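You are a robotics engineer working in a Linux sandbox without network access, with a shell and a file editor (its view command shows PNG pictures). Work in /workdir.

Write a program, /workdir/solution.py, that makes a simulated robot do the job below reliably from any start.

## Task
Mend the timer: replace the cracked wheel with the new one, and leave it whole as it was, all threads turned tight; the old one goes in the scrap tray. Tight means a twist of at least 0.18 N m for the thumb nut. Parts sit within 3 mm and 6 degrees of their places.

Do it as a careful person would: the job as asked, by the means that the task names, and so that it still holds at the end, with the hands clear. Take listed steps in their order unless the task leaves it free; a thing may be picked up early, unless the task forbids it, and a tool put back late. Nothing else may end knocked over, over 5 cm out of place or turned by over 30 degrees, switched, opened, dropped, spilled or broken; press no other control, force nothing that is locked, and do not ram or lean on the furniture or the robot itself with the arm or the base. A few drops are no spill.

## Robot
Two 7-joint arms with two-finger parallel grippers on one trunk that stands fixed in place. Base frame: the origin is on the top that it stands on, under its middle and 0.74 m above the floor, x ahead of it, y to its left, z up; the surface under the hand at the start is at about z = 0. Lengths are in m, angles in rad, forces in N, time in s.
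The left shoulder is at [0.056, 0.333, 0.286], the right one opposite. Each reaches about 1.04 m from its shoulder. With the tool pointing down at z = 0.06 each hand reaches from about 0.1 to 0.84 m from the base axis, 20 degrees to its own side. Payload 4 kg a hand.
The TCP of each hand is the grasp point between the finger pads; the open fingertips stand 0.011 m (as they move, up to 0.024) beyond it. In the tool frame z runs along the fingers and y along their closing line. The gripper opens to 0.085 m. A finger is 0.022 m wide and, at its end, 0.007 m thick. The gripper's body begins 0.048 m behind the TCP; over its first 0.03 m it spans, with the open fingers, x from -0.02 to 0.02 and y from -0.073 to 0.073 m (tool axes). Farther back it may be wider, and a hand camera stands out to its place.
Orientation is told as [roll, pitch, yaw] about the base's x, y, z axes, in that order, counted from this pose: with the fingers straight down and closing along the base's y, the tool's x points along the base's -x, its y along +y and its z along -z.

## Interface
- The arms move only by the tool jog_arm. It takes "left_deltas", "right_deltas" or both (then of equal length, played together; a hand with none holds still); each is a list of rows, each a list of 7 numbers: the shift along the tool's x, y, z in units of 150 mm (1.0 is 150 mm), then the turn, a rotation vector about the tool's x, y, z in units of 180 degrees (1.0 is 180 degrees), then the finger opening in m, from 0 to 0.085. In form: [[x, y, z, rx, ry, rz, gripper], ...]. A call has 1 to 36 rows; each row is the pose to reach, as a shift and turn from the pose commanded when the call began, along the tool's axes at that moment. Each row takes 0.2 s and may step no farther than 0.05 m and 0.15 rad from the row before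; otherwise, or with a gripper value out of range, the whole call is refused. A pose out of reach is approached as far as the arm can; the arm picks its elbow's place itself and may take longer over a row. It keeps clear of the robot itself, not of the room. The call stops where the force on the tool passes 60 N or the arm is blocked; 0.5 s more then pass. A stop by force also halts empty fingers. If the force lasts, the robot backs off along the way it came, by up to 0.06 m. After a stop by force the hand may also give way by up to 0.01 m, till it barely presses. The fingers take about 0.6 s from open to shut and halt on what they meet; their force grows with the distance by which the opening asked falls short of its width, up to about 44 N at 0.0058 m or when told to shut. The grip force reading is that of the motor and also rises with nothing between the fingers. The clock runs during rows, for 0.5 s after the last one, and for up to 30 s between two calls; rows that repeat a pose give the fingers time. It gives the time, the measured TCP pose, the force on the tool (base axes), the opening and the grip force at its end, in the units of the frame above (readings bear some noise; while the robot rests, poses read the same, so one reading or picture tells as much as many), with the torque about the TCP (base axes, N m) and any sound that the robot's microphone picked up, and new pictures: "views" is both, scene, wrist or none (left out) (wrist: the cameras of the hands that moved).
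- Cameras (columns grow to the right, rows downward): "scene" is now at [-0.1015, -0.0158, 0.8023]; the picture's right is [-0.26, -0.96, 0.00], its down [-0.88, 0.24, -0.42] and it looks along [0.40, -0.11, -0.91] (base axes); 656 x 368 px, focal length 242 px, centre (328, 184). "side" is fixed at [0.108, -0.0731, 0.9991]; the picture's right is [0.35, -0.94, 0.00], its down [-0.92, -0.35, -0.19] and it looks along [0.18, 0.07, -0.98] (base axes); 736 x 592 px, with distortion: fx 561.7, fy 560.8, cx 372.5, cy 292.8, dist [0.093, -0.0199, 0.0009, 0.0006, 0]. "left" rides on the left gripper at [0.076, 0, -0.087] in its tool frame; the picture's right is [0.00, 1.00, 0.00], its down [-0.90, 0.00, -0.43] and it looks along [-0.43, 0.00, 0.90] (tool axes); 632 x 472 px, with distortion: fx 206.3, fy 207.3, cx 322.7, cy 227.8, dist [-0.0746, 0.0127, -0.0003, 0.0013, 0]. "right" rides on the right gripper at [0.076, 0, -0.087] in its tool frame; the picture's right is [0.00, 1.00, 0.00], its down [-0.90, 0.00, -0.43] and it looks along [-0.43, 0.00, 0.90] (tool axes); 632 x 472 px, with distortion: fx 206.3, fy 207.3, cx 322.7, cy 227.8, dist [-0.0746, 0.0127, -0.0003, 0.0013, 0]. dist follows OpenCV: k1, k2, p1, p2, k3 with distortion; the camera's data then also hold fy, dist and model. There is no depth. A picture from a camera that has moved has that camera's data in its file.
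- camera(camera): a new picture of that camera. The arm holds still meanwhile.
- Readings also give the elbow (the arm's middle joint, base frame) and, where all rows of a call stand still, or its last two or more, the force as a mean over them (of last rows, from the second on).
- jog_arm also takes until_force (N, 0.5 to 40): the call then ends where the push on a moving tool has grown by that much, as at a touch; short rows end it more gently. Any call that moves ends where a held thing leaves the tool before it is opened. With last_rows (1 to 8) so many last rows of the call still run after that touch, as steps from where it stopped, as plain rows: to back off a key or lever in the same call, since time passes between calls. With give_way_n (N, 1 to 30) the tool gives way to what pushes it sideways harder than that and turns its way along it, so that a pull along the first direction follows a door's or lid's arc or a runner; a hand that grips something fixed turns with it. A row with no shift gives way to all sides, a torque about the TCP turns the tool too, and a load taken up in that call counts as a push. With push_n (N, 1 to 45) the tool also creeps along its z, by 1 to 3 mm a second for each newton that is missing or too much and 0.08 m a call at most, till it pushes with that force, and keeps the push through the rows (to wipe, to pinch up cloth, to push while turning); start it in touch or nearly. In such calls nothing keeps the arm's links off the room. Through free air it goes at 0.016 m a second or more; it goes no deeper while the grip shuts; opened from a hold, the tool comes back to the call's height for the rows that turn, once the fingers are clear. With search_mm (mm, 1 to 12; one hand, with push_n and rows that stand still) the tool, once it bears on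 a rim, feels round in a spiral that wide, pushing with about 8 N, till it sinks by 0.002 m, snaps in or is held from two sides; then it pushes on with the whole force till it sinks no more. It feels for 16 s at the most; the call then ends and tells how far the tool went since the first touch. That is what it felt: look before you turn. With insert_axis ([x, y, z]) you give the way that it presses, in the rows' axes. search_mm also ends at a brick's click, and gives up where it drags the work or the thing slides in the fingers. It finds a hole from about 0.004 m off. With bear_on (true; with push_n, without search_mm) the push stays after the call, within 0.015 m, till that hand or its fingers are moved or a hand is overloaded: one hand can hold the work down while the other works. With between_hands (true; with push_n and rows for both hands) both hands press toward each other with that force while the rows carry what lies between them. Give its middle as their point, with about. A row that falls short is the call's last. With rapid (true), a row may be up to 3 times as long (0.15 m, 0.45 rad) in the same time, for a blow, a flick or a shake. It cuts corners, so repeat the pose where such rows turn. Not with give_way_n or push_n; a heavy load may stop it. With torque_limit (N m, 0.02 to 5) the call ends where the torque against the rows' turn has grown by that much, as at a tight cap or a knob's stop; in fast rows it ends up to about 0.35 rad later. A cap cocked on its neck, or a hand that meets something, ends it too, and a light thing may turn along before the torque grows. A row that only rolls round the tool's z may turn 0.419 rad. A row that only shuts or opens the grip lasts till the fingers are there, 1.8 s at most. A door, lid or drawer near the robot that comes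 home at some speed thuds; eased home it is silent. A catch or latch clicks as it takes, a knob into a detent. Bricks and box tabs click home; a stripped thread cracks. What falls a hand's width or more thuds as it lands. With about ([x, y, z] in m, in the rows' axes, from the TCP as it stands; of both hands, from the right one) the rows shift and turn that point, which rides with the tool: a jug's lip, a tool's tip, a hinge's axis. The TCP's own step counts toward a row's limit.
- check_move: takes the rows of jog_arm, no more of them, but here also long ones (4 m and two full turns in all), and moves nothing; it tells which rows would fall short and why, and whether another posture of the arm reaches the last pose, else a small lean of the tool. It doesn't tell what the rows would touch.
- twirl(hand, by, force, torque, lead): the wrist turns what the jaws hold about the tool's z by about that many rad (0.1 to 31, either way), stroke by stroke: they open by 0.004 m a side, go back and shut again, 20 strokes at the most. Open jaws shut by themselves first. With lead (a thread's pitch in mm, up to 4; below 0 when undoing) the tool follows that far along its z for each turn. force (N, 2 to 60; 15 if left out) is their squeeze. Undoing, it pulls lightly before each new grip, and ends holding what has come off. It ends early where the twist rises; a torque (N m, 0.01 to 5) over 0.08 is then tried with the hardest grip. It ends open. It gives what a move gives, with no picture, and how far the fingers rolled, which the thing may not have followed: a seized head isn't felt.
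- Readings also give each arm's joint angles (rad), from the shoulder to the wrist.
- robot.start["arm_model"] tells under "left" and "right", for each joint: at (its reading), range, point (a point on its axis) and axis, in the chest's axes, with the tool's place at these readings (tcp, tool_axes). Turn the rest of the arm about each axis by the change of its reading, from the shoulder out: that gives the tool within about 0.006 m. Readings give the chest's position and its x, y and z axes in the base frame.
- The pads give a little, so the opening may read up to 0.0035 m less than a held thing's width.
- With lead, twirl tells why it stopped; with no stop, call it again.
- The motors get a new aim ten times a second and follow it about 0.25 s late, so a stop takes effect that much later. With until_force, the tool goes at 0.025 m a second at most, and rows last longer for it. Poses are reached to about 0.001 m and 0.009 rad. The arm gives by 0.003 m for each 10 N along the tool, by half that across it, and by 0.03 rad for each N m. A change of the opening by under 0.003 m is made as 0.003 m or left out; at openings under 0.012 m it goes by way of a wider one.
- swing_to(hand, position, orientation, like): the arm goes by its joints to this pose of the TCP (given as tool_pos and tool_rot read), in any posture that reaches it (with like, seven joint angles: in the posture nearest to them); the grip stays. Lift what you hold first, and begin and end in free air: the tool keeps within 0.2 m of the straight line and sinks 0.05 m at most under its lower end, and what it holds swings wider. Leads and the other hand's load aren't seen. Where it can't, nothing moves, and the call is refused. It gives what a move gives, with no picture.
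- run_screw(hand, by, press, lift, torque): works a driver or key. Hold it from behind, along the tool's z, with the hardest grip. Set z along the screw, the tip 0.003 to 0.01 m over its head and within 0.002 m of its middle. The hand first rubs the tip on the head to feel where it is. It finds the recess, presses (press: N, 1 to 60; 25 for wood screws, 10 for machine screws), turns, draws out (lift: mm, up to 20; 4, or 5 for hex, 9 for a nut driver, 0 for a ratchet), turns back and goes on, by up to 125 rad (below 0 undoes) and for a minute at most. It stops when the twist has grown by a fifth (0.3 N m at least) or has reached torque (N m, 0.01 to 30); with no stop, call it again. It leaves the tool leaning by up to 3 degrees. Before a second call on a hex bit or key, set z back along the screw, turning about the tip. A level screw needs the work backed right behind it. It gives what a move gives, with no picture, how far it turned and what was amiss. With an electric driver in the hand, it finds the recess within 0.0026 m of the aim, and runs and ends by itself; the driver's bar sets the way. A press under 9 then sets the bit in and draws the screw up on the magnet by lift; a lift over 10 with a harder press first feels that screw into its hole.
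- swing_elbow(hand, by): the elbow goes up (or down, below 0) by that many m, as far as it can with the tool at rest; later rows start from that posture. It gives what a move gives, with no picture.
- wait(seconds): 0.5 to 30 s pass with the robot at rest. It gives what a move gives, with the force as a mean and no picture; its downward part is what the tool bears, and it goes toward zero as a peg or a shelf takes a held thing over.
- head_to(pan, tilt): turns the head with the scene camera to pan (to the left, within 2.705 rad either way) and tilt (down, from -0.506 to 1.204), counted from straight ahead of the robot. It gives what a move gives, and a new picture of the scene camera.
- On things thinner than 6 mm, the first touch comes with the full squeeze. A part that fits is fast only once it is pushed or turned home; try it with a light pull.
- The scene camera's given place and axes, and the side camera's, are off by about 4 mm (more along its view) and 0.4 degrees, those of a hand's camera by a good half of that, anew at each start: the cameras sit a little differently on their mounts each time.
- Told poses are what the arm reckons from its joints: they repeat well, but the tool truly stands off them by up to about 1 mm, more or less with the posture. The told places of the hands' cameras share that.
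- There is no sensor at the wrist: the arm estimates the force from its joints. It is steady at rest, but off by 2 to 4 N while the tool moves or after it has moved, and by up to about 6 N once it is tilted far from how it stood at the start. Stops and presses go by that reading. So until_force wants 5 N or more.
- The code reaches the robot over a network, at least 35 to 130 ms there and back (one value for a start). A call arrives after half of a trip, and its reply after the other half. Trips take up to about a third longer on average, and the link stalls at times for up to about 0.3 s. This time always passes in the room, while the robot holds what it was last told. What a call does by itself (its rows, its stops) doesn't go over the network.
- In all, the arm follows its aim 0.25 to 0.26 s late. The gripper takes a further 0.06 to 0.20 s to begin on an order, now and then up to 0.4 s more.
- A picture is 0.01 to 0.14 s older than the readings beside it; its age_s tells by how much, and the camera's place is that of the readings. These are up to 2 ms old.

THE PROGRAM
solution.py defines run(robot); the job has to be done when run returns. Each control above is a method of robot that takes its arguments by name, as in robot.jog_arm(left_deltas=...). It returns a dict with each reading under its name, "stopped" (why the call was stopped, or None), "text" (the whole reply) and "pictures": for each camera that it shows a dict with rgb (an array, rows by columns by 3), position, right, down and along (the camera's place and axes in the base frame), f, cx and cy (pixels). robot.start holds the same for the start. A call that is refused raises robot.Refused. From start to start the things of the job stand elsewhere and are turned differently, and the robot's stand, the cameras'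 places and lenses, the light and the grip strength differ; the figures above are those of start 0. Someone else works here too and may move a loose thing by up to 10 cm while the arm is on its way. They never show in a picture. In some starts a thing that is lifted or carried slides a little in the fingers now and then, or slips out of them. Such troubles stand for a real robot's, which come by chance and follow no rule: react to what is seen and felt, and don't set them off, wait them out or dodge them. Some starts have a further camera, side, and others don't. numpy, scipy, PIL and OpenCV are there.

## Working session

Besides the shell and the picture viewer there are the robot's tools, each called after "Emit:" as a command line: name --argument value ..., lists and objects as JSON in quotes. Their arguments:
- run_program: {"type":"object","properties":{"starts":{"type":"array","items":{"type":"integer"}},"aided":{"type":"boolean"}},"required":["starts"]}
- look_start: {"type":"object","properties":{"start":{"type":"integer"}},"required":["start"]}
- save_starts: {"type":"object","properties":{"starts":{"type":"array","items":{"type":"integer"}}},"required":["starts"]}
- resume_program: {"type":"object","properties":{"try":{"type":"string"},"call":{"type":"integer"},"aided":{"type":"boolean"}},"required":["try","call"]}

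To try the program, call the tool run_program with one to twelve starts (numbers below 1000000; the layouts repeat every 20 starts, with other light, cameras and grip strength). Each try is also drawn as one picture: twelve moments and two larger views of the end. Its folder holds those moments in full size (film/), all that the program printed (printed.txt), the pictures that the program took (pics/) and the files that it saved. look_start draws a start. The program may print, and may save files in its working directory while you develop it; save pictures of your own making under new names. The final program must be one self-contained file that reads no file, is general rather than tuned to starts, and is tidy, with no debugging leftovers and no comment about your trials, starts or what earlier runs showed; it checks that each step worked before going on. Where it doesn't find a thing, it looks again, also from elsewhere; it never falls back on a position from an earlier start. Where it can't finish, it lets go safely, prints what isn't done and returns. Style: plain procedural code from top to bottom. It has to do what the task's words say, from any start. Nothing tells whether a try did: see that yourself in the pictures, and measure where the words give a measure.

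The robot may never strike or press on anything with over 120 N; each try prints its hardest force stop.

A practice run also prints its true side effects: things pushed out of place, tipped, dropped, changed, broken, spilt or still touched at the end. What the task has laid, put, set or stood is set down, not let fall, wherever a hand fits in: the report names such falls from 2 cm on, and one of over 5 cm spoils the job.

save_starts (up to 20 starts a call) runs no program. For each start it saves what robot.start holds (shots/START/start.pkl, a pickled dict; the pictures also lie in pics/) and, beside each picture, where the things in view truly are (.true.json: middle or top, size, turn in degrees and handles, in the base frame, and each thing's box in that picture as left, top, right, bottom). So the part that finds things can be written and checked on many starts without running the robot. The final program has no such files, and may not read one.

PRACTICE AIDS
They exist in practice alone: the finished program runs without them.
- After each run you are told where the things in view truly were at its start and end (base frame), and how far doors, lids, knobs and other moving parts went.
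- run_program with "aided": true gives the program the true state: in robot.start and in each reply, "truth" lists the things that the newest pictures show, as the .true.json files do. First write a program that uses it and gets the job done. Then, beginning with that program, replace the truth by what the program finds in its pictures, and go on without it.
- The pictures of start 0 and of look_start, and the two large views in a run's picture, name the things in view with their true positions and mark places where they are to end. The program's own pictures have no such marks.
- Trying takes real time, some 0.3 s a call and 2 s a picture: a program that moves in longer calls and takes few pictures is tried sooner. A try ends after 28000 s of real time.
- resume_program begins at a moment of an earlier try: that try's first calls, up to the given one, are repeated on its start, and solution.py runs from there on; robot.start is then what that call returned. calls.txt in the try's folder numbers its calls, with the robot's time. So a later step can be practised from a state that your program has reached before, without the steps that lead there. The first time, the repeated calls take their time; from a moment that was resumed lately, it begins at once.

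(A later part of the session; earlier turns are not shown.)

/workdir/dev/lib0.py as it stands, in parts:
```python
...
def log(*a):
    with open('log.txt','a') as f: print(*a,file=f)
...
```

View /workdir/v/a.png

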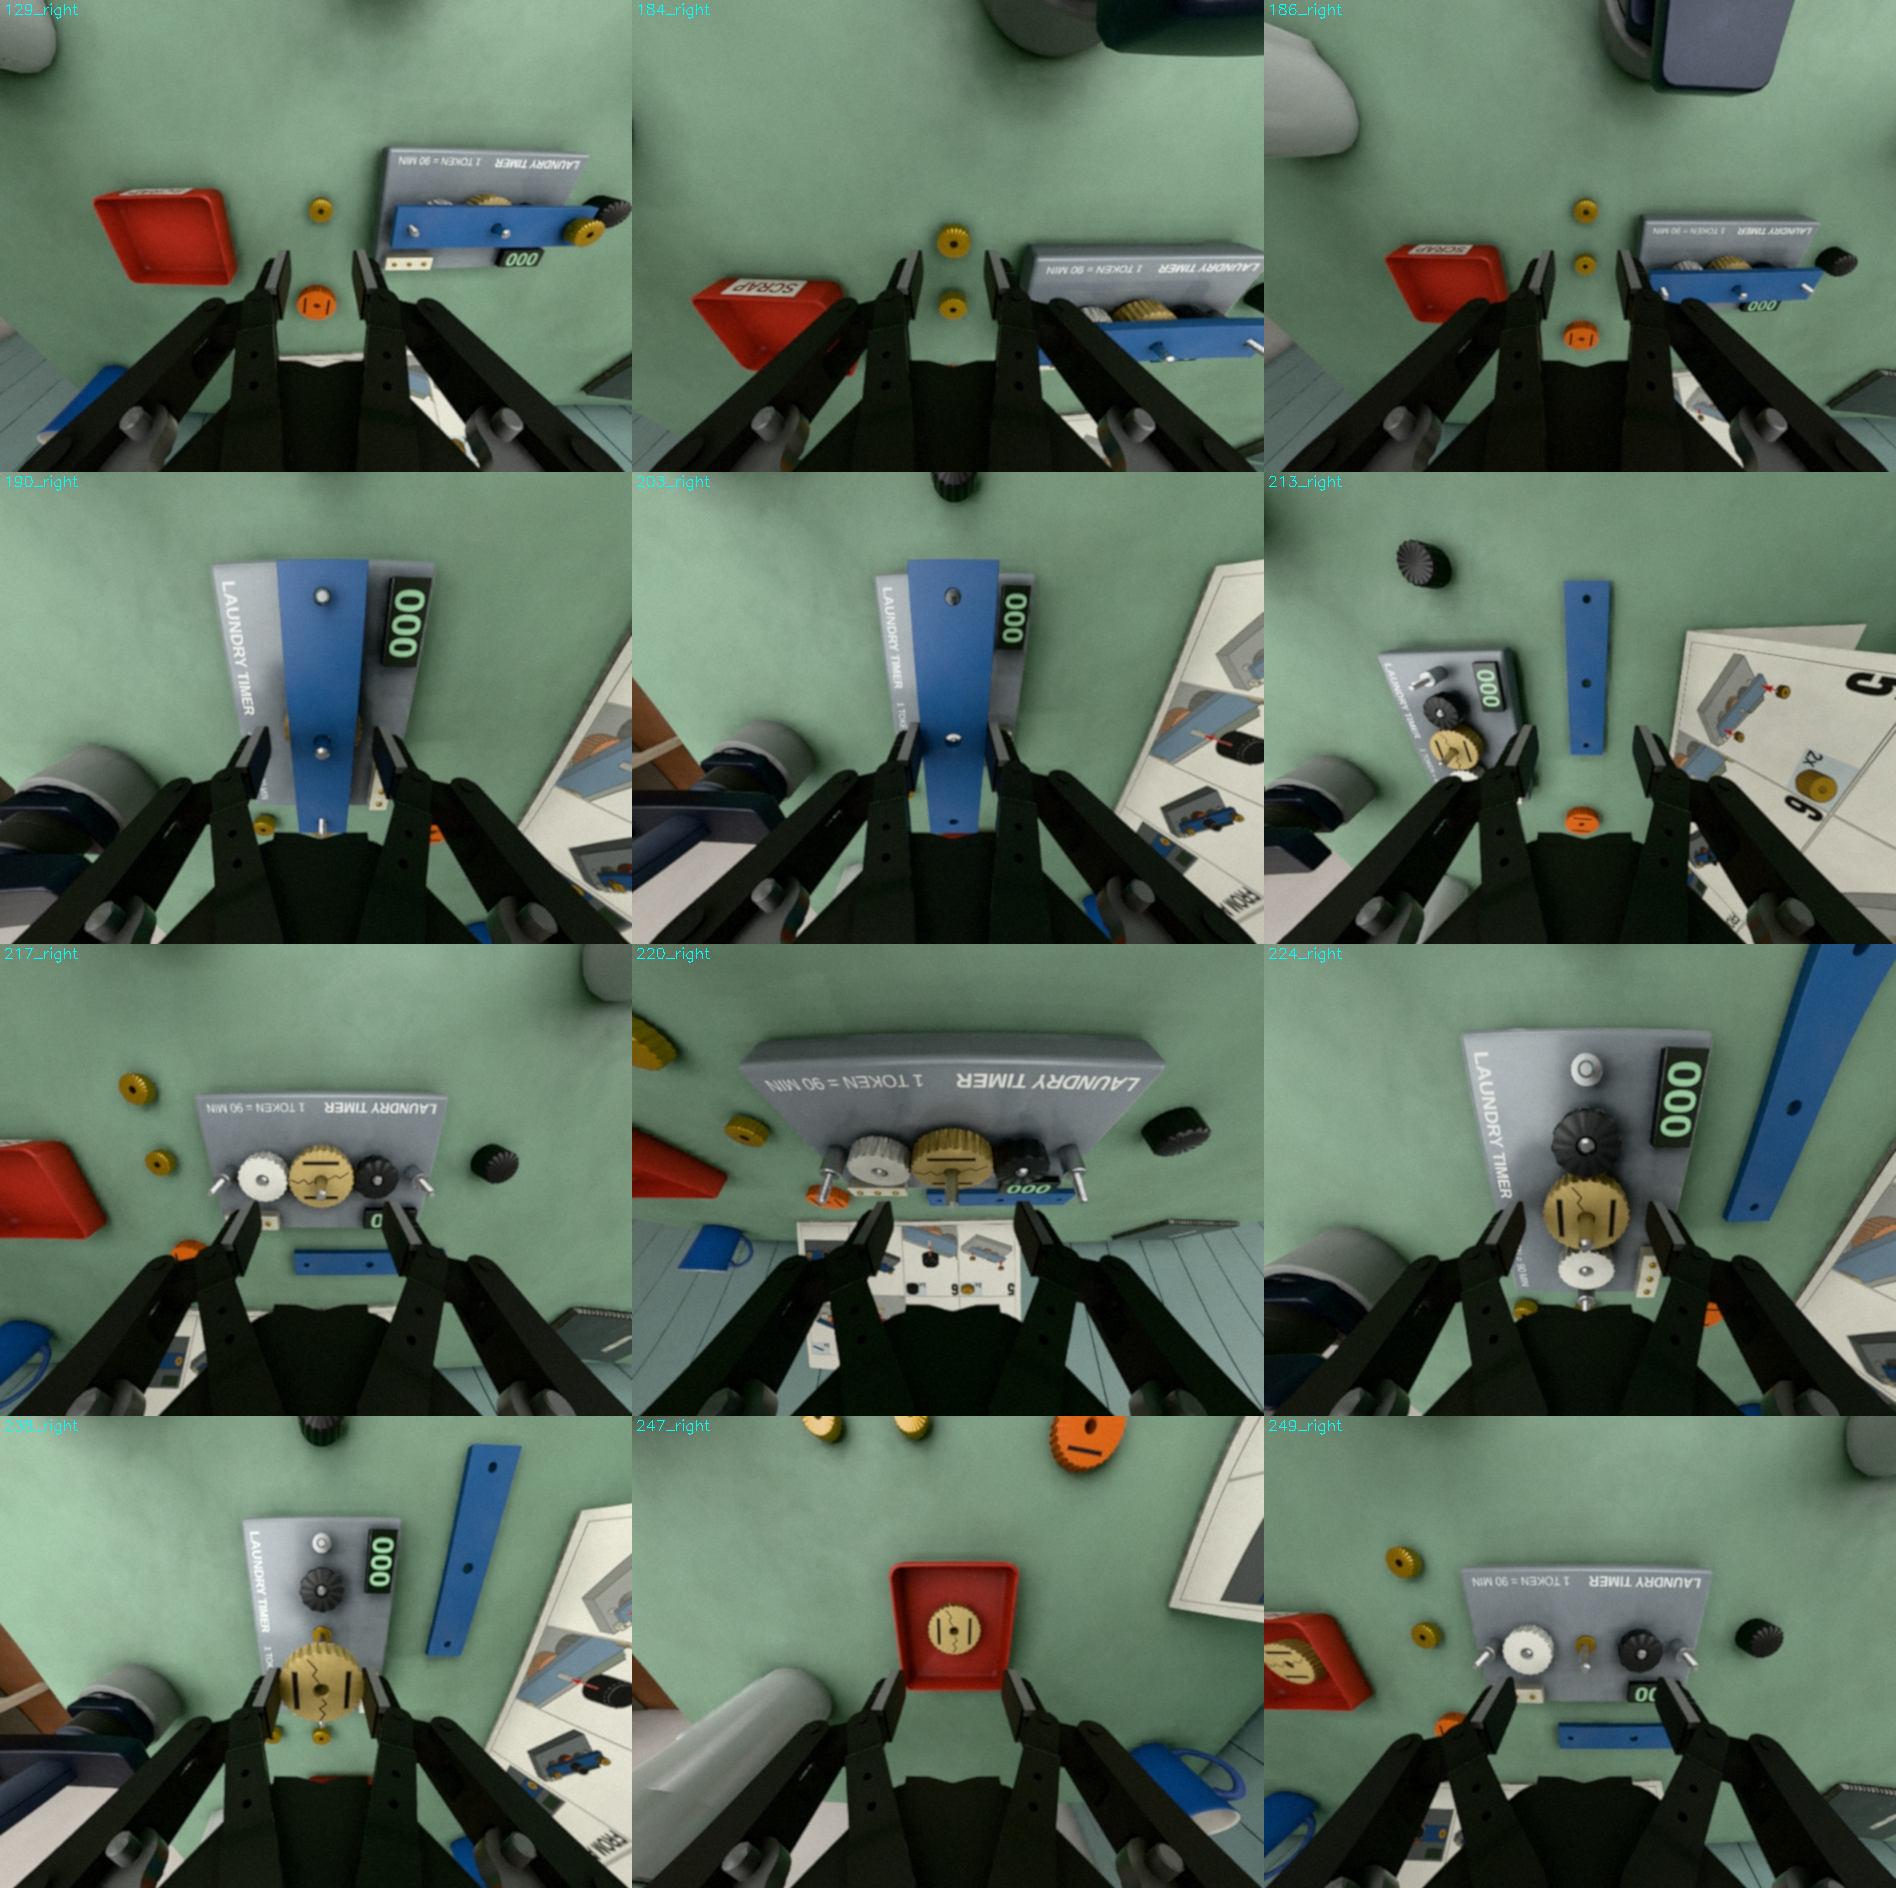

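```bash
cd /workdir; cat > dev/ds.py <<'E'
import pickle,json,glob,cv2,numpy as np
STARTS=[1,2,3,5,6,7,11,12,13,15,16,18]
def db(s): return {p['tag']:p for p in pickle.load(open(f'/workdir/runs/011_start{s}/db.pkl','rb'))}
def things(d):
    out={}
    for p in d.values():
        for t in p['truth']:
            l=out.setdefault(t['name'],[])
            if 'centre' in t and not any(np.allclose(t['centre'],u['centre'],atol=0.003) for u in l): l.append(t)
    return out
def load(png):
    j=json.load(open(png[:-4]+'.json')); p={k:(np.array(v) if isinstance(v,list) else v) for k,v in j.items()}
    p['rgb']=cv2.imread(png)[:,:,::-1].copy(); return p
def proj(p,P):
    d=np.atleast_2d(P)-p['position']; x=d@p['right']/(d@p['along']); y=d@p['down']/(d@p['along'])
    k=p.get('dist',np.zeros(5)); r=x*x+y*y; s=1+k[0]*r+k[1]*r*r+k[4]*r**3
    return np.c_[p['f']*(x*s+2*k[2]*x*y+k[3]*(r+2*x*x))+p['cx'],p.get('fy',p['f'])*(y*s+k[2]*(r+2*y*y)+2*k[3]*x*y)+p['cy']]
E
cat runs/006_start0/pics/129_right.json; cat > /tmp/t.py <<'E'
import sys; sys.path.insert(0,'/workdir/dev')
from ds import *
rowsi=[]
for s in STARTS:
    d=db(s); th=things(d); c=np.array(th['winding knob'][0]['centre']); w=np.array(th['new wheel'][0]['centre'])
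    r=[]
    for tag,P in (('A',c+[0,-.08,0]),('E',c+[0,.08,0]),('B',c+[0,.08,0]),('F',c+[0,.08,0]),('A',c+[0,0,.005]),('B',c+[0,0,.005]),('W1',w),('W0',w),('high',w)):
        p=d[tag]; u,v=proj(p,P)[0]
        im=cv2.getRectSubPix(p['rgb'],(80,80),(round(u)+.5,round(v)+.5)); r.append(cv2.resize(im,None,fx=2.5,fy=2.5,interpolation=cv2.INTER_CUBIC))
    rowsi.append(np.hstack(r))
cv2.imwrite('/workdir/v/a.png',np.vstack(rowsi[:9])[:,:,::-1])
E
python /tmp/t.py
```

```text
{"position": [0.1638, -0.0603, 0.2123], "right": [0.0022, 1.0, 0.0033], "down": [0.9049, -0.0034, 0.4257], "along": [0.4257, 0.002, -0.9049], "f": 206.3, "cx": 322.7, "cy": 227.8, "fy": 207.3, "dist": [-0.0746, 0.0127, -0.0003, 0.0013, 0], "model": "radial", "age_s": 0.028}
```

View /workdir/v/a.png

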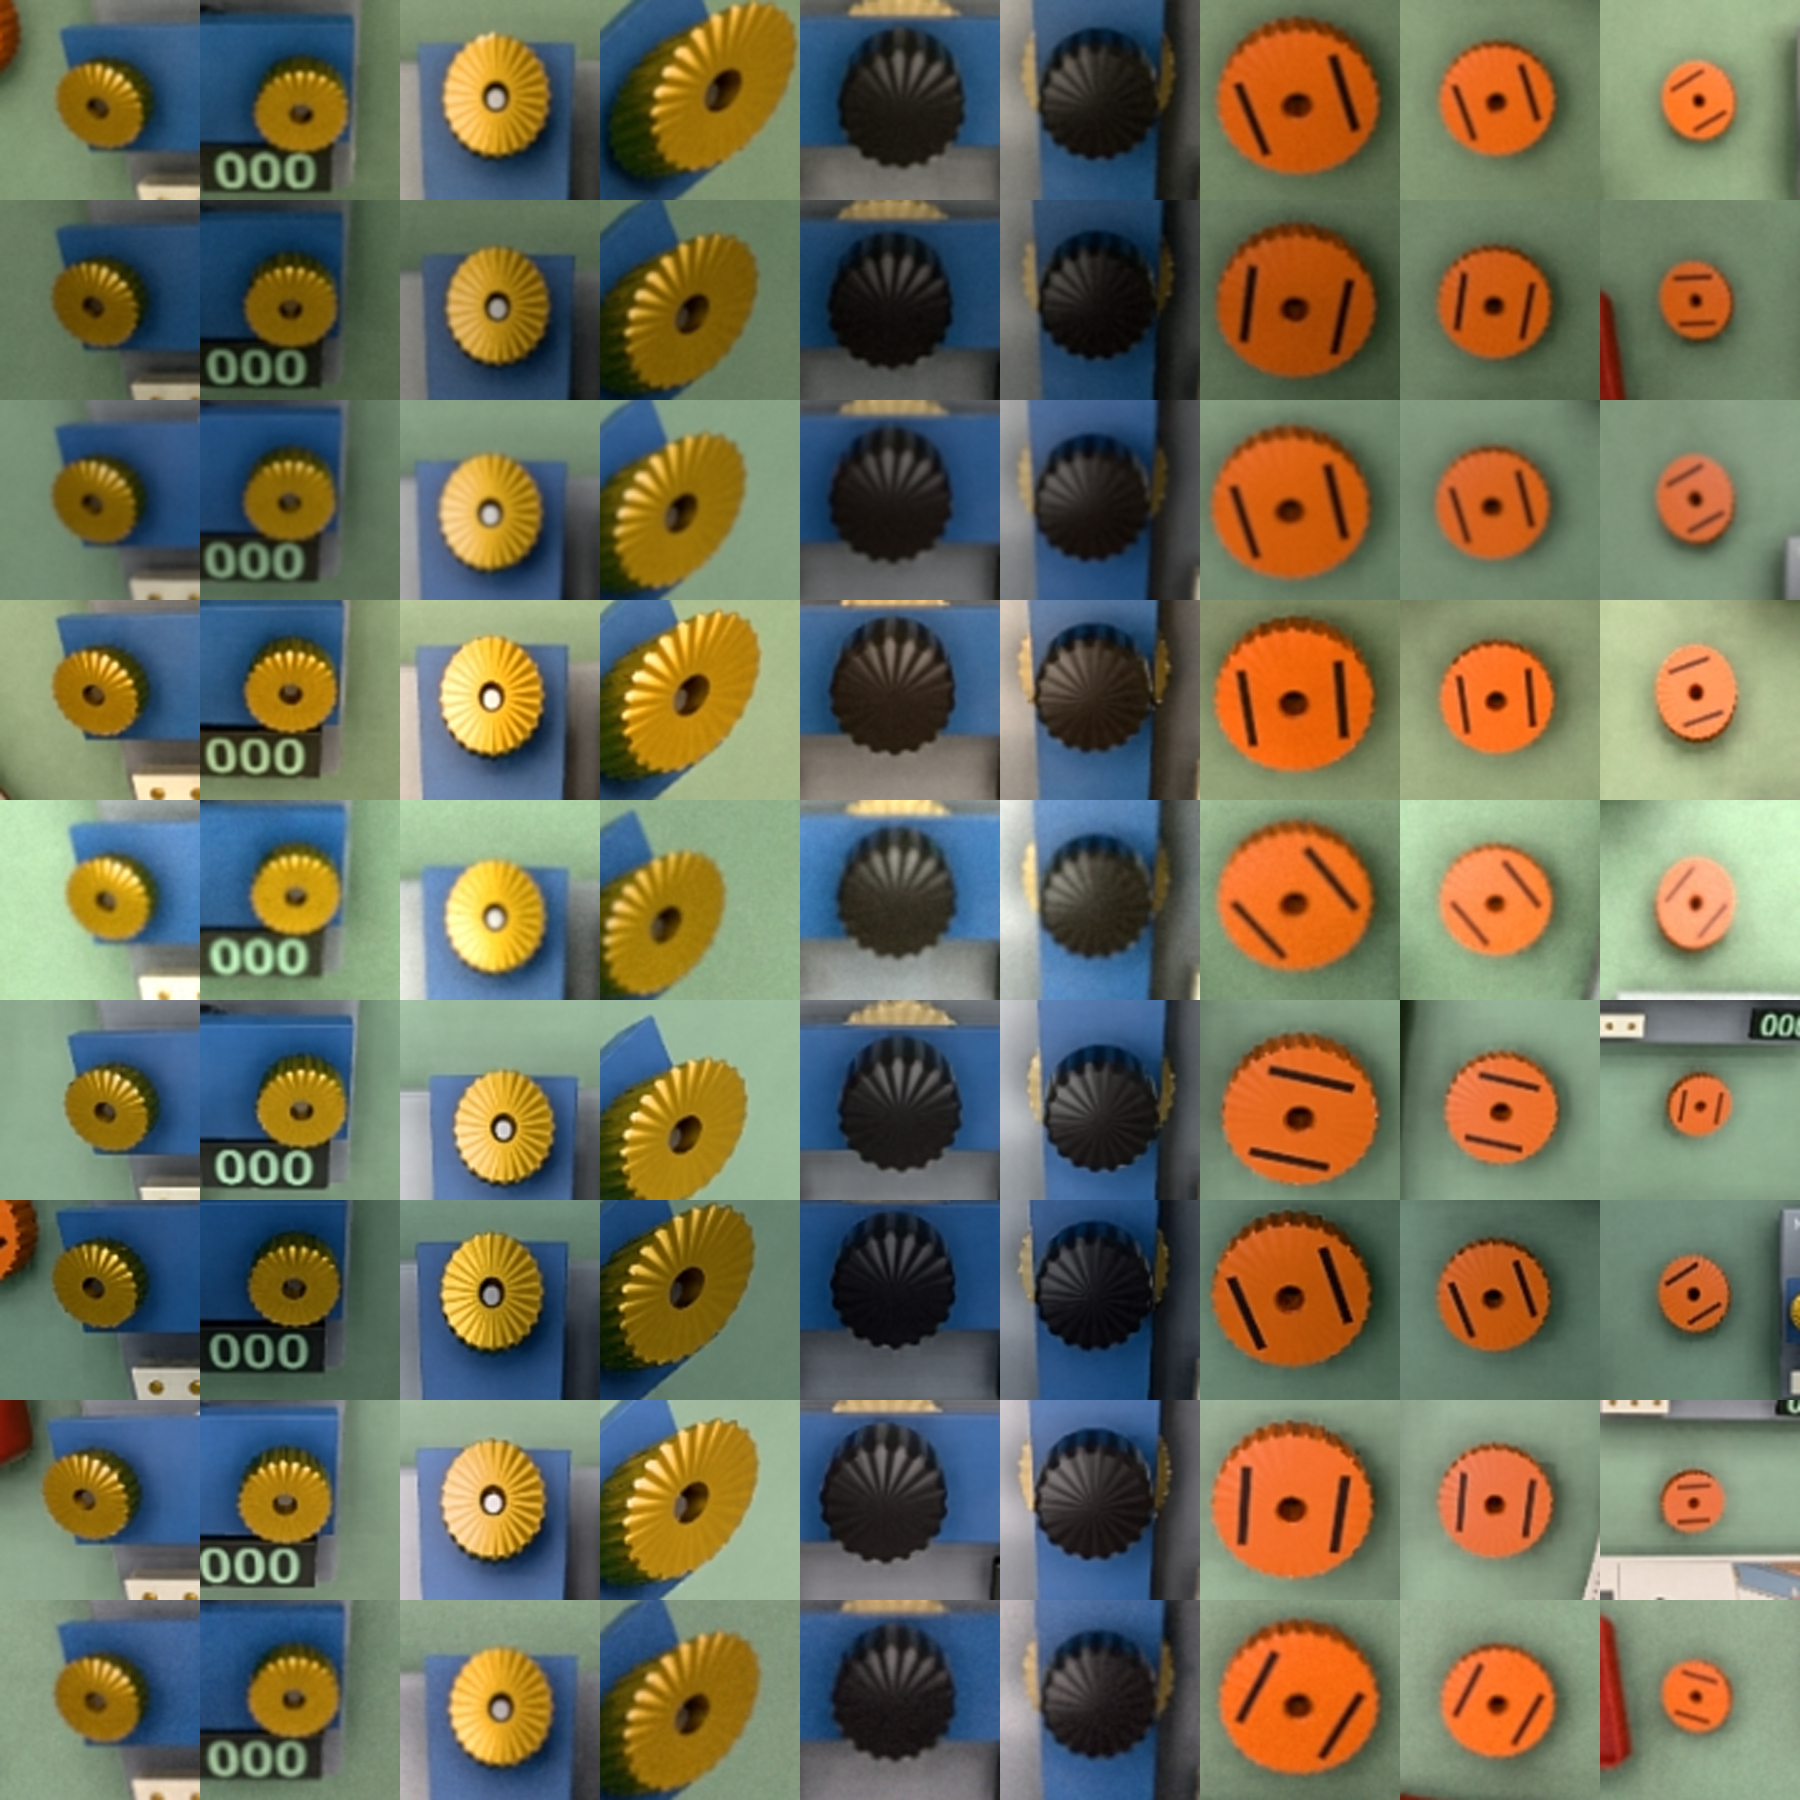

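```bash
cd /workdir; cat > /tmp/t.py <<'E'
import re,glob,numpy as np
for f in ['runs/011_start5/log.txt','runs/006_start0/log.txt']:
    print(f); n=0
    for l in open(f):
        m=re.search(r'move right t (\S+) aim \[([^]]*)\] pos \[([^]]*)\] rot \[([^]]*)\] F \[([^]]*)\]',l)
        if m:
            a=np.array(m[2].split(),float); p=np.array(m[3].split(','),float)
            n+=1
            if f.count('006') and n<28: continue
            print(m[1],a,np.round((p-a)*1e3,1),m[4],'|',m[5])
E
python /tmp/t.py | head -75
```

```text
runs/011_start5/log.txt
6.4 [ 0.456 -0.222  0.35 ] [-0.1  0.2  0.8] 0.002, -0.004, 0.0 | 0.5, -2.4, -3.0
8.4 [ 0.42 -0.42  0.35] [-0.3 -0.2  0.7] 0.003, -0.004, 0.0 | 0.8, -0.9, -1.3
12.6 [ 0.3  -0.05  0.33] [0.2 0.6 0.1] -0.003, 0.0, -0.002 | 2.0, -0.7, -1.6
14.6 [0.28 0.05 0.2 ] [ 0.4  0.7 -0.2] 0.0, 0.0, 0.0 | 1.0, -0.3, -0.8
16.1 [0.27 0.05 0.12] [-0.1  0.2 -0.1] 0.0, 0.0, 0.0 | 0.5, -0.8, -2.8
18.2 [0.24 0.05 0.12] [ 0.3  0.2 -0.4] 0.0, 0.002, 0.96 | 2.2, -0.8, -2.4
20.5 [0.24 0.13 0.1 ] [0.2 0.1 0. ] -0.004, 0.003, 0.003 | 0.5, -2.7, -2.6
22.5 [ 0.24 -0.03  0.1 ] [ 0.3  0.1 -0.3] -0.002, 0.003, -0.785 | -0.5, -1.2, -1.7
24.5 [0.24 0.02 0.13] [-0.1  0.1  0.2] -0.002, 0.0, -1.572 | -0.7, -0.4, -2.8
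27.7 [0.21 0.05 0.12] [ 0.3  0.4 -0.2] -0.002, 0.002, -3.128 | 1.2, -0.9, -0.5
30.9 [ 0.24 -0.03  0.12] [-0.6  0.2  0.5] 0.002, 0.004, -1.395 | -0.8, -1.2, -2.4
32.1 [ 0.1755 -0.013   0.15  ] [-0.2  0.7  0.1] 0.005, 0.004, -1.4 | 1.5, -1.8, -1.6
33.5 [ 0.111 -0.076  0.15 ] [ 0.   0.2 -0.2] 0.005, 0.005, -1.398 | 0.3, -2.5, -1.3
35.0 [ 0.111 -0.076  0.075] [-0.1  0.8 -0.2] 0.0, 0.0, -1.4 | 1.7, -1.2, -2.4
36.2 [ 0.111 -0.076  0.15 ] [-0.5  0.1  0.3] 0.001, 0.002, -1.398 | 1.7, -2.5, -2.4
39.0 [ 0.3  -0.2   0.16] [-0.1  0.3  0. ] 0.002, 0.003, 0.0 | 0.3, -0.8, -1.8
runs/006_start0/log.txt
278.8 [ 0.17  -0.06   0.125] [-0.7  0.   0.5] 0.002, 0.0, 0.0 | 1.8, 0.6, -2.2
281.8 [0.24   0.0993 0.12  ] [-0.2  0.6 -0.1] -0.004, -0.005, -1.576 | -1.4, -0.4, 0.1
283.6 [0.24   0.0993 0.0685] [ 0.  -0.3 -0.4] -0.004, -0.003, -1.572 | -0.4, 1.1, 1.1
285.3 [0.24   0.0993 0.0685] [ 0.  -0.4 -0.5] -0.002, -0.003, -1.572 | -0.2, 1.4, 1.6
286.1 [0.24   0.0993 0.07  ] [ 0.   0.5 -0.3] -0.002, -0.003, -1.574 | 0.2, 1.3, -1.1
286.9 [0.24   0.0993 0.074 ] [-0.1  0.  -0.6] -0.002, -0.004, -1.573 | 0.7, 1.7, -2.6
287.9 [0.24   0.0993 0.08  ] [0.5 0.2 0. ] -0.002, -0.003, -1.574 | 0.9, 0.0, -2.6
289.1 [0.24   0.0993 0.09  ] [0.1 0.  0. ] -0.004, -0.003, -1.574 | 1.1, 1.3, -4.0
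291.3 [0.24   0.0993 0.12  ] [0.  0.4 0. ] -0.002, -0.003, -1.574 | 1.9, 0.6, -4.6
293.3 [0.38 0.16 0.12] [ 0.4 -0.2 -0.3] -0.002, -0.003, -1.574 | 1.3, 0.0, -1.7
294.9 [0.38 0.16 0.03] [ 0.5  0.  -0.4] -0.002, 0.002, -1.573 | 0.2, 1.8, -1.5
297.5 [0.38 0.16 0.01] [ 0.2 -0.2 12.4] 0.0, -0.002, -1.573 | 0.4, 0.9, 1.4
298.5 [0.3802 0.1598 0.0224] [0.1 0.  0. ] 0.0, -0.002, -1.573 | 0.5, 1.1, 1.3
299.4 [0.38 0.16 0.06] [-0.2  0.4  0.4] 0.0, 0.0, -1.574 | -0.4, 0.9, -2.5
300.5 [0.38 0.16 0.12] [-0.5 -0.4  0.2] 0.0, -0.001, -1.573 | -0.5, 1.1, -0.3
302.2 [0.24   0.0993 0.1   ] [-0.1  0.   0.4] 0.004, 0.0, -1.574 | 1.1, 2.2, -0.4
305.2 [0.24   0.0993 0.1   ] [0.4 0.1 0.1] 0.002, -0.002, 0.0 | 0.5, 1.7, -1.4
306.9 [0.24   0.0993 0.08  ] [0.  0.9 0.2] 0.002, -0.609, -0.005 | -1.2, 1.5, 0.1
308.6 [0.24   0.0993 0.1   ] [-0.3  0.2  0.2] 0.002, 0.002, 0.0 | 0.9, 1.9, -1.2
311.5 [0.24   0.0993 0.1   ] [-0.2  0.4  0.8] 0.002, 0.0, -1.573 | 0.0, 1.2, -1.8
313.1 [0.24   0.0993 0.054 ] [ 0.   0.2 -0.1] -0.001, -0.002, -1.573 | 1.1, 0.2, -0.3
314.8 [0.24   0.0993 0.054 ] [0.1 0.1 0. ] 0.0, -0.002, -1.573 | 1.2, 0.3, 0.0
315.6 [0.24   0.0993 0.056 ] [-0.3  0.2  0. ] 0.0, 0.0, -1.573 | 1.4, 0.3, -1.8
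316.4 [0.24   0.0993 0.058 ] [-0.3  0.4  0.1] 0.0, -0.002, -1.573 | 1.4, -0.8, -1.8
317.2 [0.24   0.0993 0.062 ] [0.  0.1 0. ] 0.0, -0.002, -1.573 | 0.4, 0.8, -3.5
318.4 [0.24   0.0993 0.07  ] [0.1 0.  0. ] 0.0, -0.002, -1.573 | 0.8, 0.3, -1.6
319.6 [0.24   0.0993 0.08  ] [-0.1 -0.1  0.6] 0.0, 0.0, -1.573 | 1.6, 0.2, -2.7
322.2 [0.24   0.0993 0.12  ] [ 0.2 -0.1  0.3] 0.0, 0.0, -1.573 | 0.5, 0.7, -2.9
325.2 [ 0.27 -0.23  0.12] [-1.1  0.   0. ] 0.0, 0.0, -1.573 | 1.7, 3.2, -1.3
327.1 [ 0.27  -0.23   0.036] [0.4 0.4 0. ] 0.0, -0.002, -1.573 | -0.1, 0.5, -1.9
329.7 [ 0.27 -0.23  0.01] [ 0.1  0.5 18.3] 0.0, -0.002, -1.573 | 0.1, 1.3, -0.5
330.7 [ 0.2701 -0.2295  0.0283] [0. 0. 0.] 0.0, -0.002, -1.573 | 0.0, 1.4, -0.3
332.1 [ 0.27 -0.23  0.12] [-0.4 -0.1 -0.1] 0.002, -0.002, -1.573 | 0.2, -0.8, -0.8
335.1 [0.24   0.0993 0.1   ] [-0.4  0.5  0.1] -0.005, 0.005, 0.001 | 1.0, -0.1, -0.3
336.7 [0.24   0.0993 0.08  ] [ 0.3 -0.6  0.4] 0.007, -0.611, -0.002 | -1.2, 1.1, -0.5
338.3 [0.24   0.0993 0.1   ] [-0.9 -0.3  0.5] -0.003, 0.002, 0.004 | 1.9, -0.4, -2.5
```

```bash
cd /workdir; cat > /tmp/c.py <<'E'
import sys; sys.path.insert(0,'/workdir/dev')
from ds import *
import colorsys
np.set_printoptions(precision=2,suppress=True,linewidth=200)
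def samp(p,P):
    uv=proj(p,P); ok=(uv[:,0]>2)&(uv[:,0]<p['rgb'].shape[1]-2)&(uv[:,1]>2)&(uv[:,1]<250)
    if ok.mean()<0.9: return None
    uv=np.round(uv[ok]).astype(int); return np.median(p['rgb'][uv[:,1],uv[:,0]],0)
a=np.linspace(0,6.28,24)
ring=lambda r:np.c_[r*np.cos(a),r*np.sin(a),0*a]
res={}
for s in STARTS:
    d=db(s); th=things(d); c=np.array(th['winding knob'][0]['centre'])*[1,1,0]; w=np.array(th['new wheel'][0]['centre']); t=np.array(th['scrap tray'][0]['centre'])
    for tag,p in d.items():
        im=p['rgb'].astype(float); g=(im[...,1]>im[...,0]+3)&(im[...,1]>im[...,2]+8)&(im[...,1]>60)
        tab=np.median(im[g],0)
        res.setdefault('table',[]).append(tab)
        for n,P in (('nut',c+[0,.08,.068]+ring(.008)),('nut',c+[0,-.08,.068]+ring(.008)),('knob',c+[0,0,.077]+ring(.01)),('bridge',c+[0,.045,.054]+ring(.008)),('wheel',w+[0,0,.007]+ring(.011)),('tray',t+[0,0,0]+ring(.02)),('chassis',c+[-.04,0,.026]+ring(.005))):
            v=samp(p,P)
            if v is not None: res.setdefault(n,[]).append(v); res.setdefault(n+'_wb',[]).append(v/tab*[120,150,118])
for n,v in res.items():
    v=np.array(v); hsv=np.array([colorsys.rgb_to_hsv(*x) for x in v])*[360,1,1]
    hsv[:,0]=(hsv[:,0]+40)%360-40
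    print(n.ljust(11),len(v),'H',np.percentile(hsv[:,0],[0,3,50,97,100]),'S',np.percentile(hsv[:,1],[0,3,50,97,100]),'V',np.percentile(hsv[:,2],[0,3,50,97,100]))
E
python /tmp/c.py
```

```text
table       144 H [ 80.45  83.69 111.11 138.4  139.2 ] S [0.14 0.15 0.19 0.25 0.26] V [ 81.   114.   158.5  206.71 223.  ]
nut         183 H [ 30.98  35.17  42.58  64.04 202.36] S [0.26 0.32 0.83 0.97 0.98] V [ 65.5   98.23 158.   254.   255.  ]
nut_wb      183 H [ 38.33  40.97  45.69  70.36 201.44] S [0.24 0.33 0.83 0.97 0.98] V [ 82.77 101.64 142.88 233.68 274.11]
knob        91 H [-22.5  -16.04  30.   268.09 300.  ] S [0.01 0.06 0.2  0.48 0.54] V [ 8.  15.7 38.5 86.7 91.5]
knob_wb     91 H [ -0.48   7.74  46.43 260.84 303.18] S [0.02 0.05 0.16 0.42 0.46] V [14.81 17.04 33.56 66.31 72.43]
bridge      91 H [208.42 209.08 212.84 219.79 221.05] S [0.26 0.35 0.55 0.74 0.79] V [ 74.   106.55 144.5  195.   202.  ]
bridge_wb   91 H [204.67 206.09 209.51 212.36 214.16] S [0.34 0.38 0.57 0.75 0.77] V [107.41 113.03 134.34 153.46 159.97]
wheel       103 H [16.01 16.53 22.52 24.73 25.28] S [0.49 0.57 0.87 0.96 0.97] V [123.   184.18 236.   255.   255.  ]
wheel_wb    103 H [17.45 19.4  24.38 26.52 27.36] S [0.47 0.55 0.86 0.96 0.97] V [161.9  164.85 216.92 259.51 295.43]
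tray        61 H [2.56 3.12 5.93 8.63 8.72] S [0.58 0.61 0.85 0.93 0.94] V [ 87.  130.8 187.5 248.9 251.5]
tray_wb     61 H [3.89 4.33 6.55 9.68 9.9 ] S [0.57 0.6  0.85 0.93 0.94] V [148.05 150.37 173.48 202.41 213.89]
chassis     126 H [-25.71  22.29 188.9  286.25 300.  ] S [0.01 0.02 0.06 0.13 0.86] V [ 36.    90.38 146.5  214.25 247.  ]
chassis_wb  126 H [ 56.15  77.05 153.78 190.16 209.83] S [0.04 0.04 0.06 0.1  0.86] V [ 28.51  94.22 134.59 179.65 190.57]
```

```bash
cd /workdir; cat > /tmp/r.py <<'E'
import sys; sys.path.insert(0,'/workdir/dev')
from ds import *
from scipy.optimize import least_squares
from scipy.spatial.transform import Rotation as Rot
from scipy.ndimage import gaussian_filter1d
np.set_printoptions(precision=2,suppress=True,linewidth=200)
def sample(p,P):
    uv=proj(p,P.reshape(-1,3)).astype(np.float32).reshape(P.shape[:-1]+(2,))
    return cv2.remap(p['rgb'].astype(np.float32),uv[...,0],uv[...,1],cv2.INTER_CUBIC,borderMode=cv2.BORDER_REPLICATE)
def ring_search(p,c,z,r,span,step=0.0003):
    n=int((r+span)/step)+3; g=np.arange(-n,n+1)*step
    X,Y=np.meshgrid(g,g,indexing='ij'); im=sample(p,np.dstack([X+c[0],Y+c[1],0*X+z]))
    im=cv2.GaussianBlur(im,(0,0),1.0)
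    gx,gy=np.gradient(im,axis=(0,1)); T=np.dstack([(gx*gx).sum(2),(gx*gy).sum(2)*2,(gy*gy).sum(2)]); m=np.sqrt(T[...,0]+T[...,2]); T/=(m*(1+m/20)+1)[...,None]
    k=int(r/step)+3; h=np.arange(-k,k+1)*step; U,V=np.meshgrid(h,h,indexing='ij'); R=np.hypot(U,V)+1e-9; W=np.exp(-0.5*((R-r)/step)**2)
    K=np.dstack([W*U*U/R**2,W*U*V/R**2,W*V*V/R**2]).astype(np.float32)
    S=cv2.matchTemplate(T.astype(np.float32),K,cv2.TM_CCORR); i,j=np.unravel_index(S.argmax(),S.shape)
    return c[:2]+np.array([g[i+k],g[j+k]])
def rim(p,c,z,r,span,free=True):
    a=np.linspace(0,2*np.pi,120,endpoint=False); N=np.c_[np.cos(a),np.sin(a)]
    for it in range(2):
        t=np.linspace(-span,span,31); P=c[None,None,:2]+N[:,None,:]*(r+t)[None,:,None]
        im=sample(p,np.dstack([P,np.full(P.shape[:2],z)])); im=gaussian_filter1d(gaussian_filter1d(im,2,axis=1,order=1,mode='nearest'),1.5,axis=0,mode='wrap')
        g=np.linalg.norm(im,axis=2); w=np.maximum(g-0.7*g.max(1,keepdims=True),0); off=(w*t).sum(1)/w.sum(1)
        A=np.c_[N,np.ones(len(a))]; wt=np.ones(len(a))
        for k in range(6):
            x=np.linalg.lstsq(A*wt[:,None],off*wt,rcond=None)[0]; e=off-A@x; wt=1/np.sqrt(1+(e/0.0002)**2)
        c=c[:2]+x[:2]; r+=x[2]
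    return c,r,np.median(abs(e))
def adj(p,q):
    B=np.c_[p['right'],p['down'],p['along']]; B2=B@Rot.from_rotvec(q[3:]).as_matrix()
    return dict(p,position=p['position']+B@q[:3],right=B2[:,0],down=B2[:,1],along=B2[:,2])
if __name__=='__main__':
  for s in STARTS:
    d=db(s); th=things(d); c=np.array(th['winding knob'][0]['centre'])[:2]; obs=[]
    for tag in 'A D E F B C'.split():
        p=d[tag]
        for sg in (-1,1):
            n=c+[0,sg*.08]; uv=proj(p,np.r_[n,.068])[0]
            if uv[1]>250 or uv[1]<30 or uv[0]<40 or uv[0]>590: continue
            n0=ring_search(p,n,.068,.0126,.005); n1,r,e=rim(p,n0,.068,.0126,.0012); n2,r2,e2=rim(p,n1,.068,.003,.0012)
            obs.append((tag,sg,p,proj(p,np.r_[n1,.068])[0],proj(p,np.r_[n2,.068])[0]))
            if s in(1,6): print(tag,sg,(n0-n)*1e3,(n1-n)*1e3,round(r*1e3,2),round(e*1e3,2),'hole',(n2-n)*1e3,round(r2*1e3,2),round(e2*1e3,2))
    for k in (3,4):
        def res(x):
            out=[]
            for o in obs:
                n=c+x[:2]*1e-3+o[1]*.08*np.array([-np.sin(x[2]*1e-3),np.cos(x[2]*1e-3)])
                out+=list((proj(adj(o[2],x[3:]*1e-3),np.r_[n,.068])[0]-o[k])/0.3)
            return np.r_[out,x[3:6]/2.5,x[6:]/4]
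        f=least_squares(res,np.zeros(9),loss='soft_l1'); print(s,len(obs),f.x[:3],f.x[3:],'rms px',round(np.std(f.fun[:-6])*0.3,2))
E
python /tmp/r.py
```

```text
A -1 [1.8 0.6] [2.1  0.53] 12.67 0.09 hole [ 2.39 -0.1 ] 3.18 0.07
A 1 [1.8 1.5] [1.96 1.55] 12.76 0.1 hole [2.29 1.95] 3.17 0.05
D -1 [2.1 2.4] [2.32 2.35] 12.73 0.09 hole [2.48 2.18] 3.23 0.06
F 1 [0.9 1.8] [1.14 1.73] 12.89 0.08 hole [1.52 2.33] 3.29 0.04
B 1 [-0.3  0.3] [-0.36  0.14] 12.56 0.11 hole [-0.52  0.37] 2.46 0.13
C -1 [-0.6  1.2] [-0.63  1.19] 12.52 0.07 hole [-0.81  0.88] 3.2 0.08
C 1 [-1.5  1.5] [-1.54  1.61] 12.41 0.08 hole [-1.49  1.66] 3.07 0.08
1 7 [0.49 1.32 1.16] [ 1.78 -2.01  0.05 -3.04 -9.15  1.16] rms px 0.24
1 7 [0.52 1.34 1.6 ] [ 2.02 -2.24  0.58 -3.23 -9.95 -0.22] rms px 0.32
2 7 [ 0.92 -0.21 -1.68] [ 1.53 -0.99 -2.3  -0.56  1.2  -0.53] rms px 0.24
2 7 [ 0.91 -0.24 -1.32] [ 1.81 -1.45 -1.8  -1.96  0.15 -1.3 ] rms px 0.18
3 7 [-0.48 -0.72 -1.15] [ 1.37 -0.73 -3.64 -0.33 -0.12  1.03] rms px 0.16
3 7 [-0.49 -0.77 -0.86] [ 1.75 -1.19 -3.17 -1.61 -2.   -0.01] rms px 0.15
5 8 [-0.07 -0.63  2.46] [ 1.69  1.71 -2.34 -2.45 -2.18 -3.22] rms px 0.18
5 8 [-0.05 -0.63  0.26] [ 1.85  1.34 -1.84 -3.56 -2.91 -2.38] rms px 0.28
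A -1 [-0.3  3.6] [-0.25  3.54] 12.07 0.09 hole [0.05 3.02] 2.95 0.07
A 1 [ 0.3 -4.8] [ 0.24 -4.94] 11.94 0.12 hole [ 0.53 -4.49] 2.95 0.05
D -1 [-0.9  3.3] [-0.75  3.16] 12.03 0.12 hole [-0.79  3.04] 3.0 0.03
F 1 [-3.   1.2] [-2.97  1.14] 12.3 0.3 hole [-3.27  0.57] 2.62 0.33
B 1 [-0.6 -4.5] [-0.79 -4.56] 11.92 0.13 hole [-0.91 -4.63] 1.94 0.09
C -1 [-1.5  4.5] [-1.52  4.67] 11.92 0.1 hole [-1.81  4.41] 2.96 0.08
C 1 [-1.2 -2.7] [-1.25 -2.95] 11.93 0.1 hole [-1.24 -2.91] 2.86 0.08
6 7 [ -0.63   0.55 -28.3 ] [  9.07  -0.57  -3.45  -2.86 -59.63  17.36] rms px 2.68
6 7 [ -0.55   0.25 -38.92] [  9.13  -0.69  -3.42  -2.59 -60.32  26.48] rms px 2.3
7 7 [-0.49 -0.46 -2.94] [-1.78 -3.21 -5.44  1.08  3.82 -0.74] rms px 0.15
7 7 [-0.55 -0.48 -3.01] [-1.82 -3.7  -5.   -0.67  4.04 -0.99] rms px 0.17
11 7 [-0.56 -0.39  2.03] [ 0.37  3.92 -2.58  3.    3.73  0.33] rms px 0.21
11 7 [-0.6  -0.42  0.75] [ 0.69  3.52 -2.15  1.82  2.09  0.49] rms px 0.3
12 7 [ 0.92 -1.07 -2.62] [ 2.05  1.2  -0.78  1.46  3.19  0.73] rms px 0.17
12 7 [ 0.89 -1.04 -2.83] [ 2.22  0.81 -0.29  0.4   2.6   0.34] rms px 0.22
13 7 [ 0.47 -0.96  2.14] [-0.4   0.13 -3.1  -3.11  4.   -4.08] rms px 0.14
13 7 [ 0.46 -1.    1.2 ] [-0.36 -0.51 -2.6  -6.14  3.88 -3.59] rms px 0.25
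15 9 [-0.48  0.62 -1.25] [ 0.25  0.95  0.61 -0.49  0.62  1.74] rms px 0.23
15 9 [-0.49  0.63 -0.57] [ 0.2   0.38  1.1  -2.77  1.05  1.52] rms px 0.22
16 7 [-0.42 -0.92  1.32] [-0.15 -1.    0.67 -1.5   7.35 -0.43] rms px 0.21
16 7 [-0.45 -0.9   1.53] [ 0.05 -1.42  1.09 -2.89  6.5  -1.28] rms px 0.26
18 7 [ 0.84 -0.07 -0.92] [-0.15  1.96  0.43 -2.48  0.52 -1.68] rms px 0.17
18 7 [ 0.84 -0.11 -0.54] [-0.19  1.43  0.85 -5.33  0.88 -2.34] rms px 0.12
```

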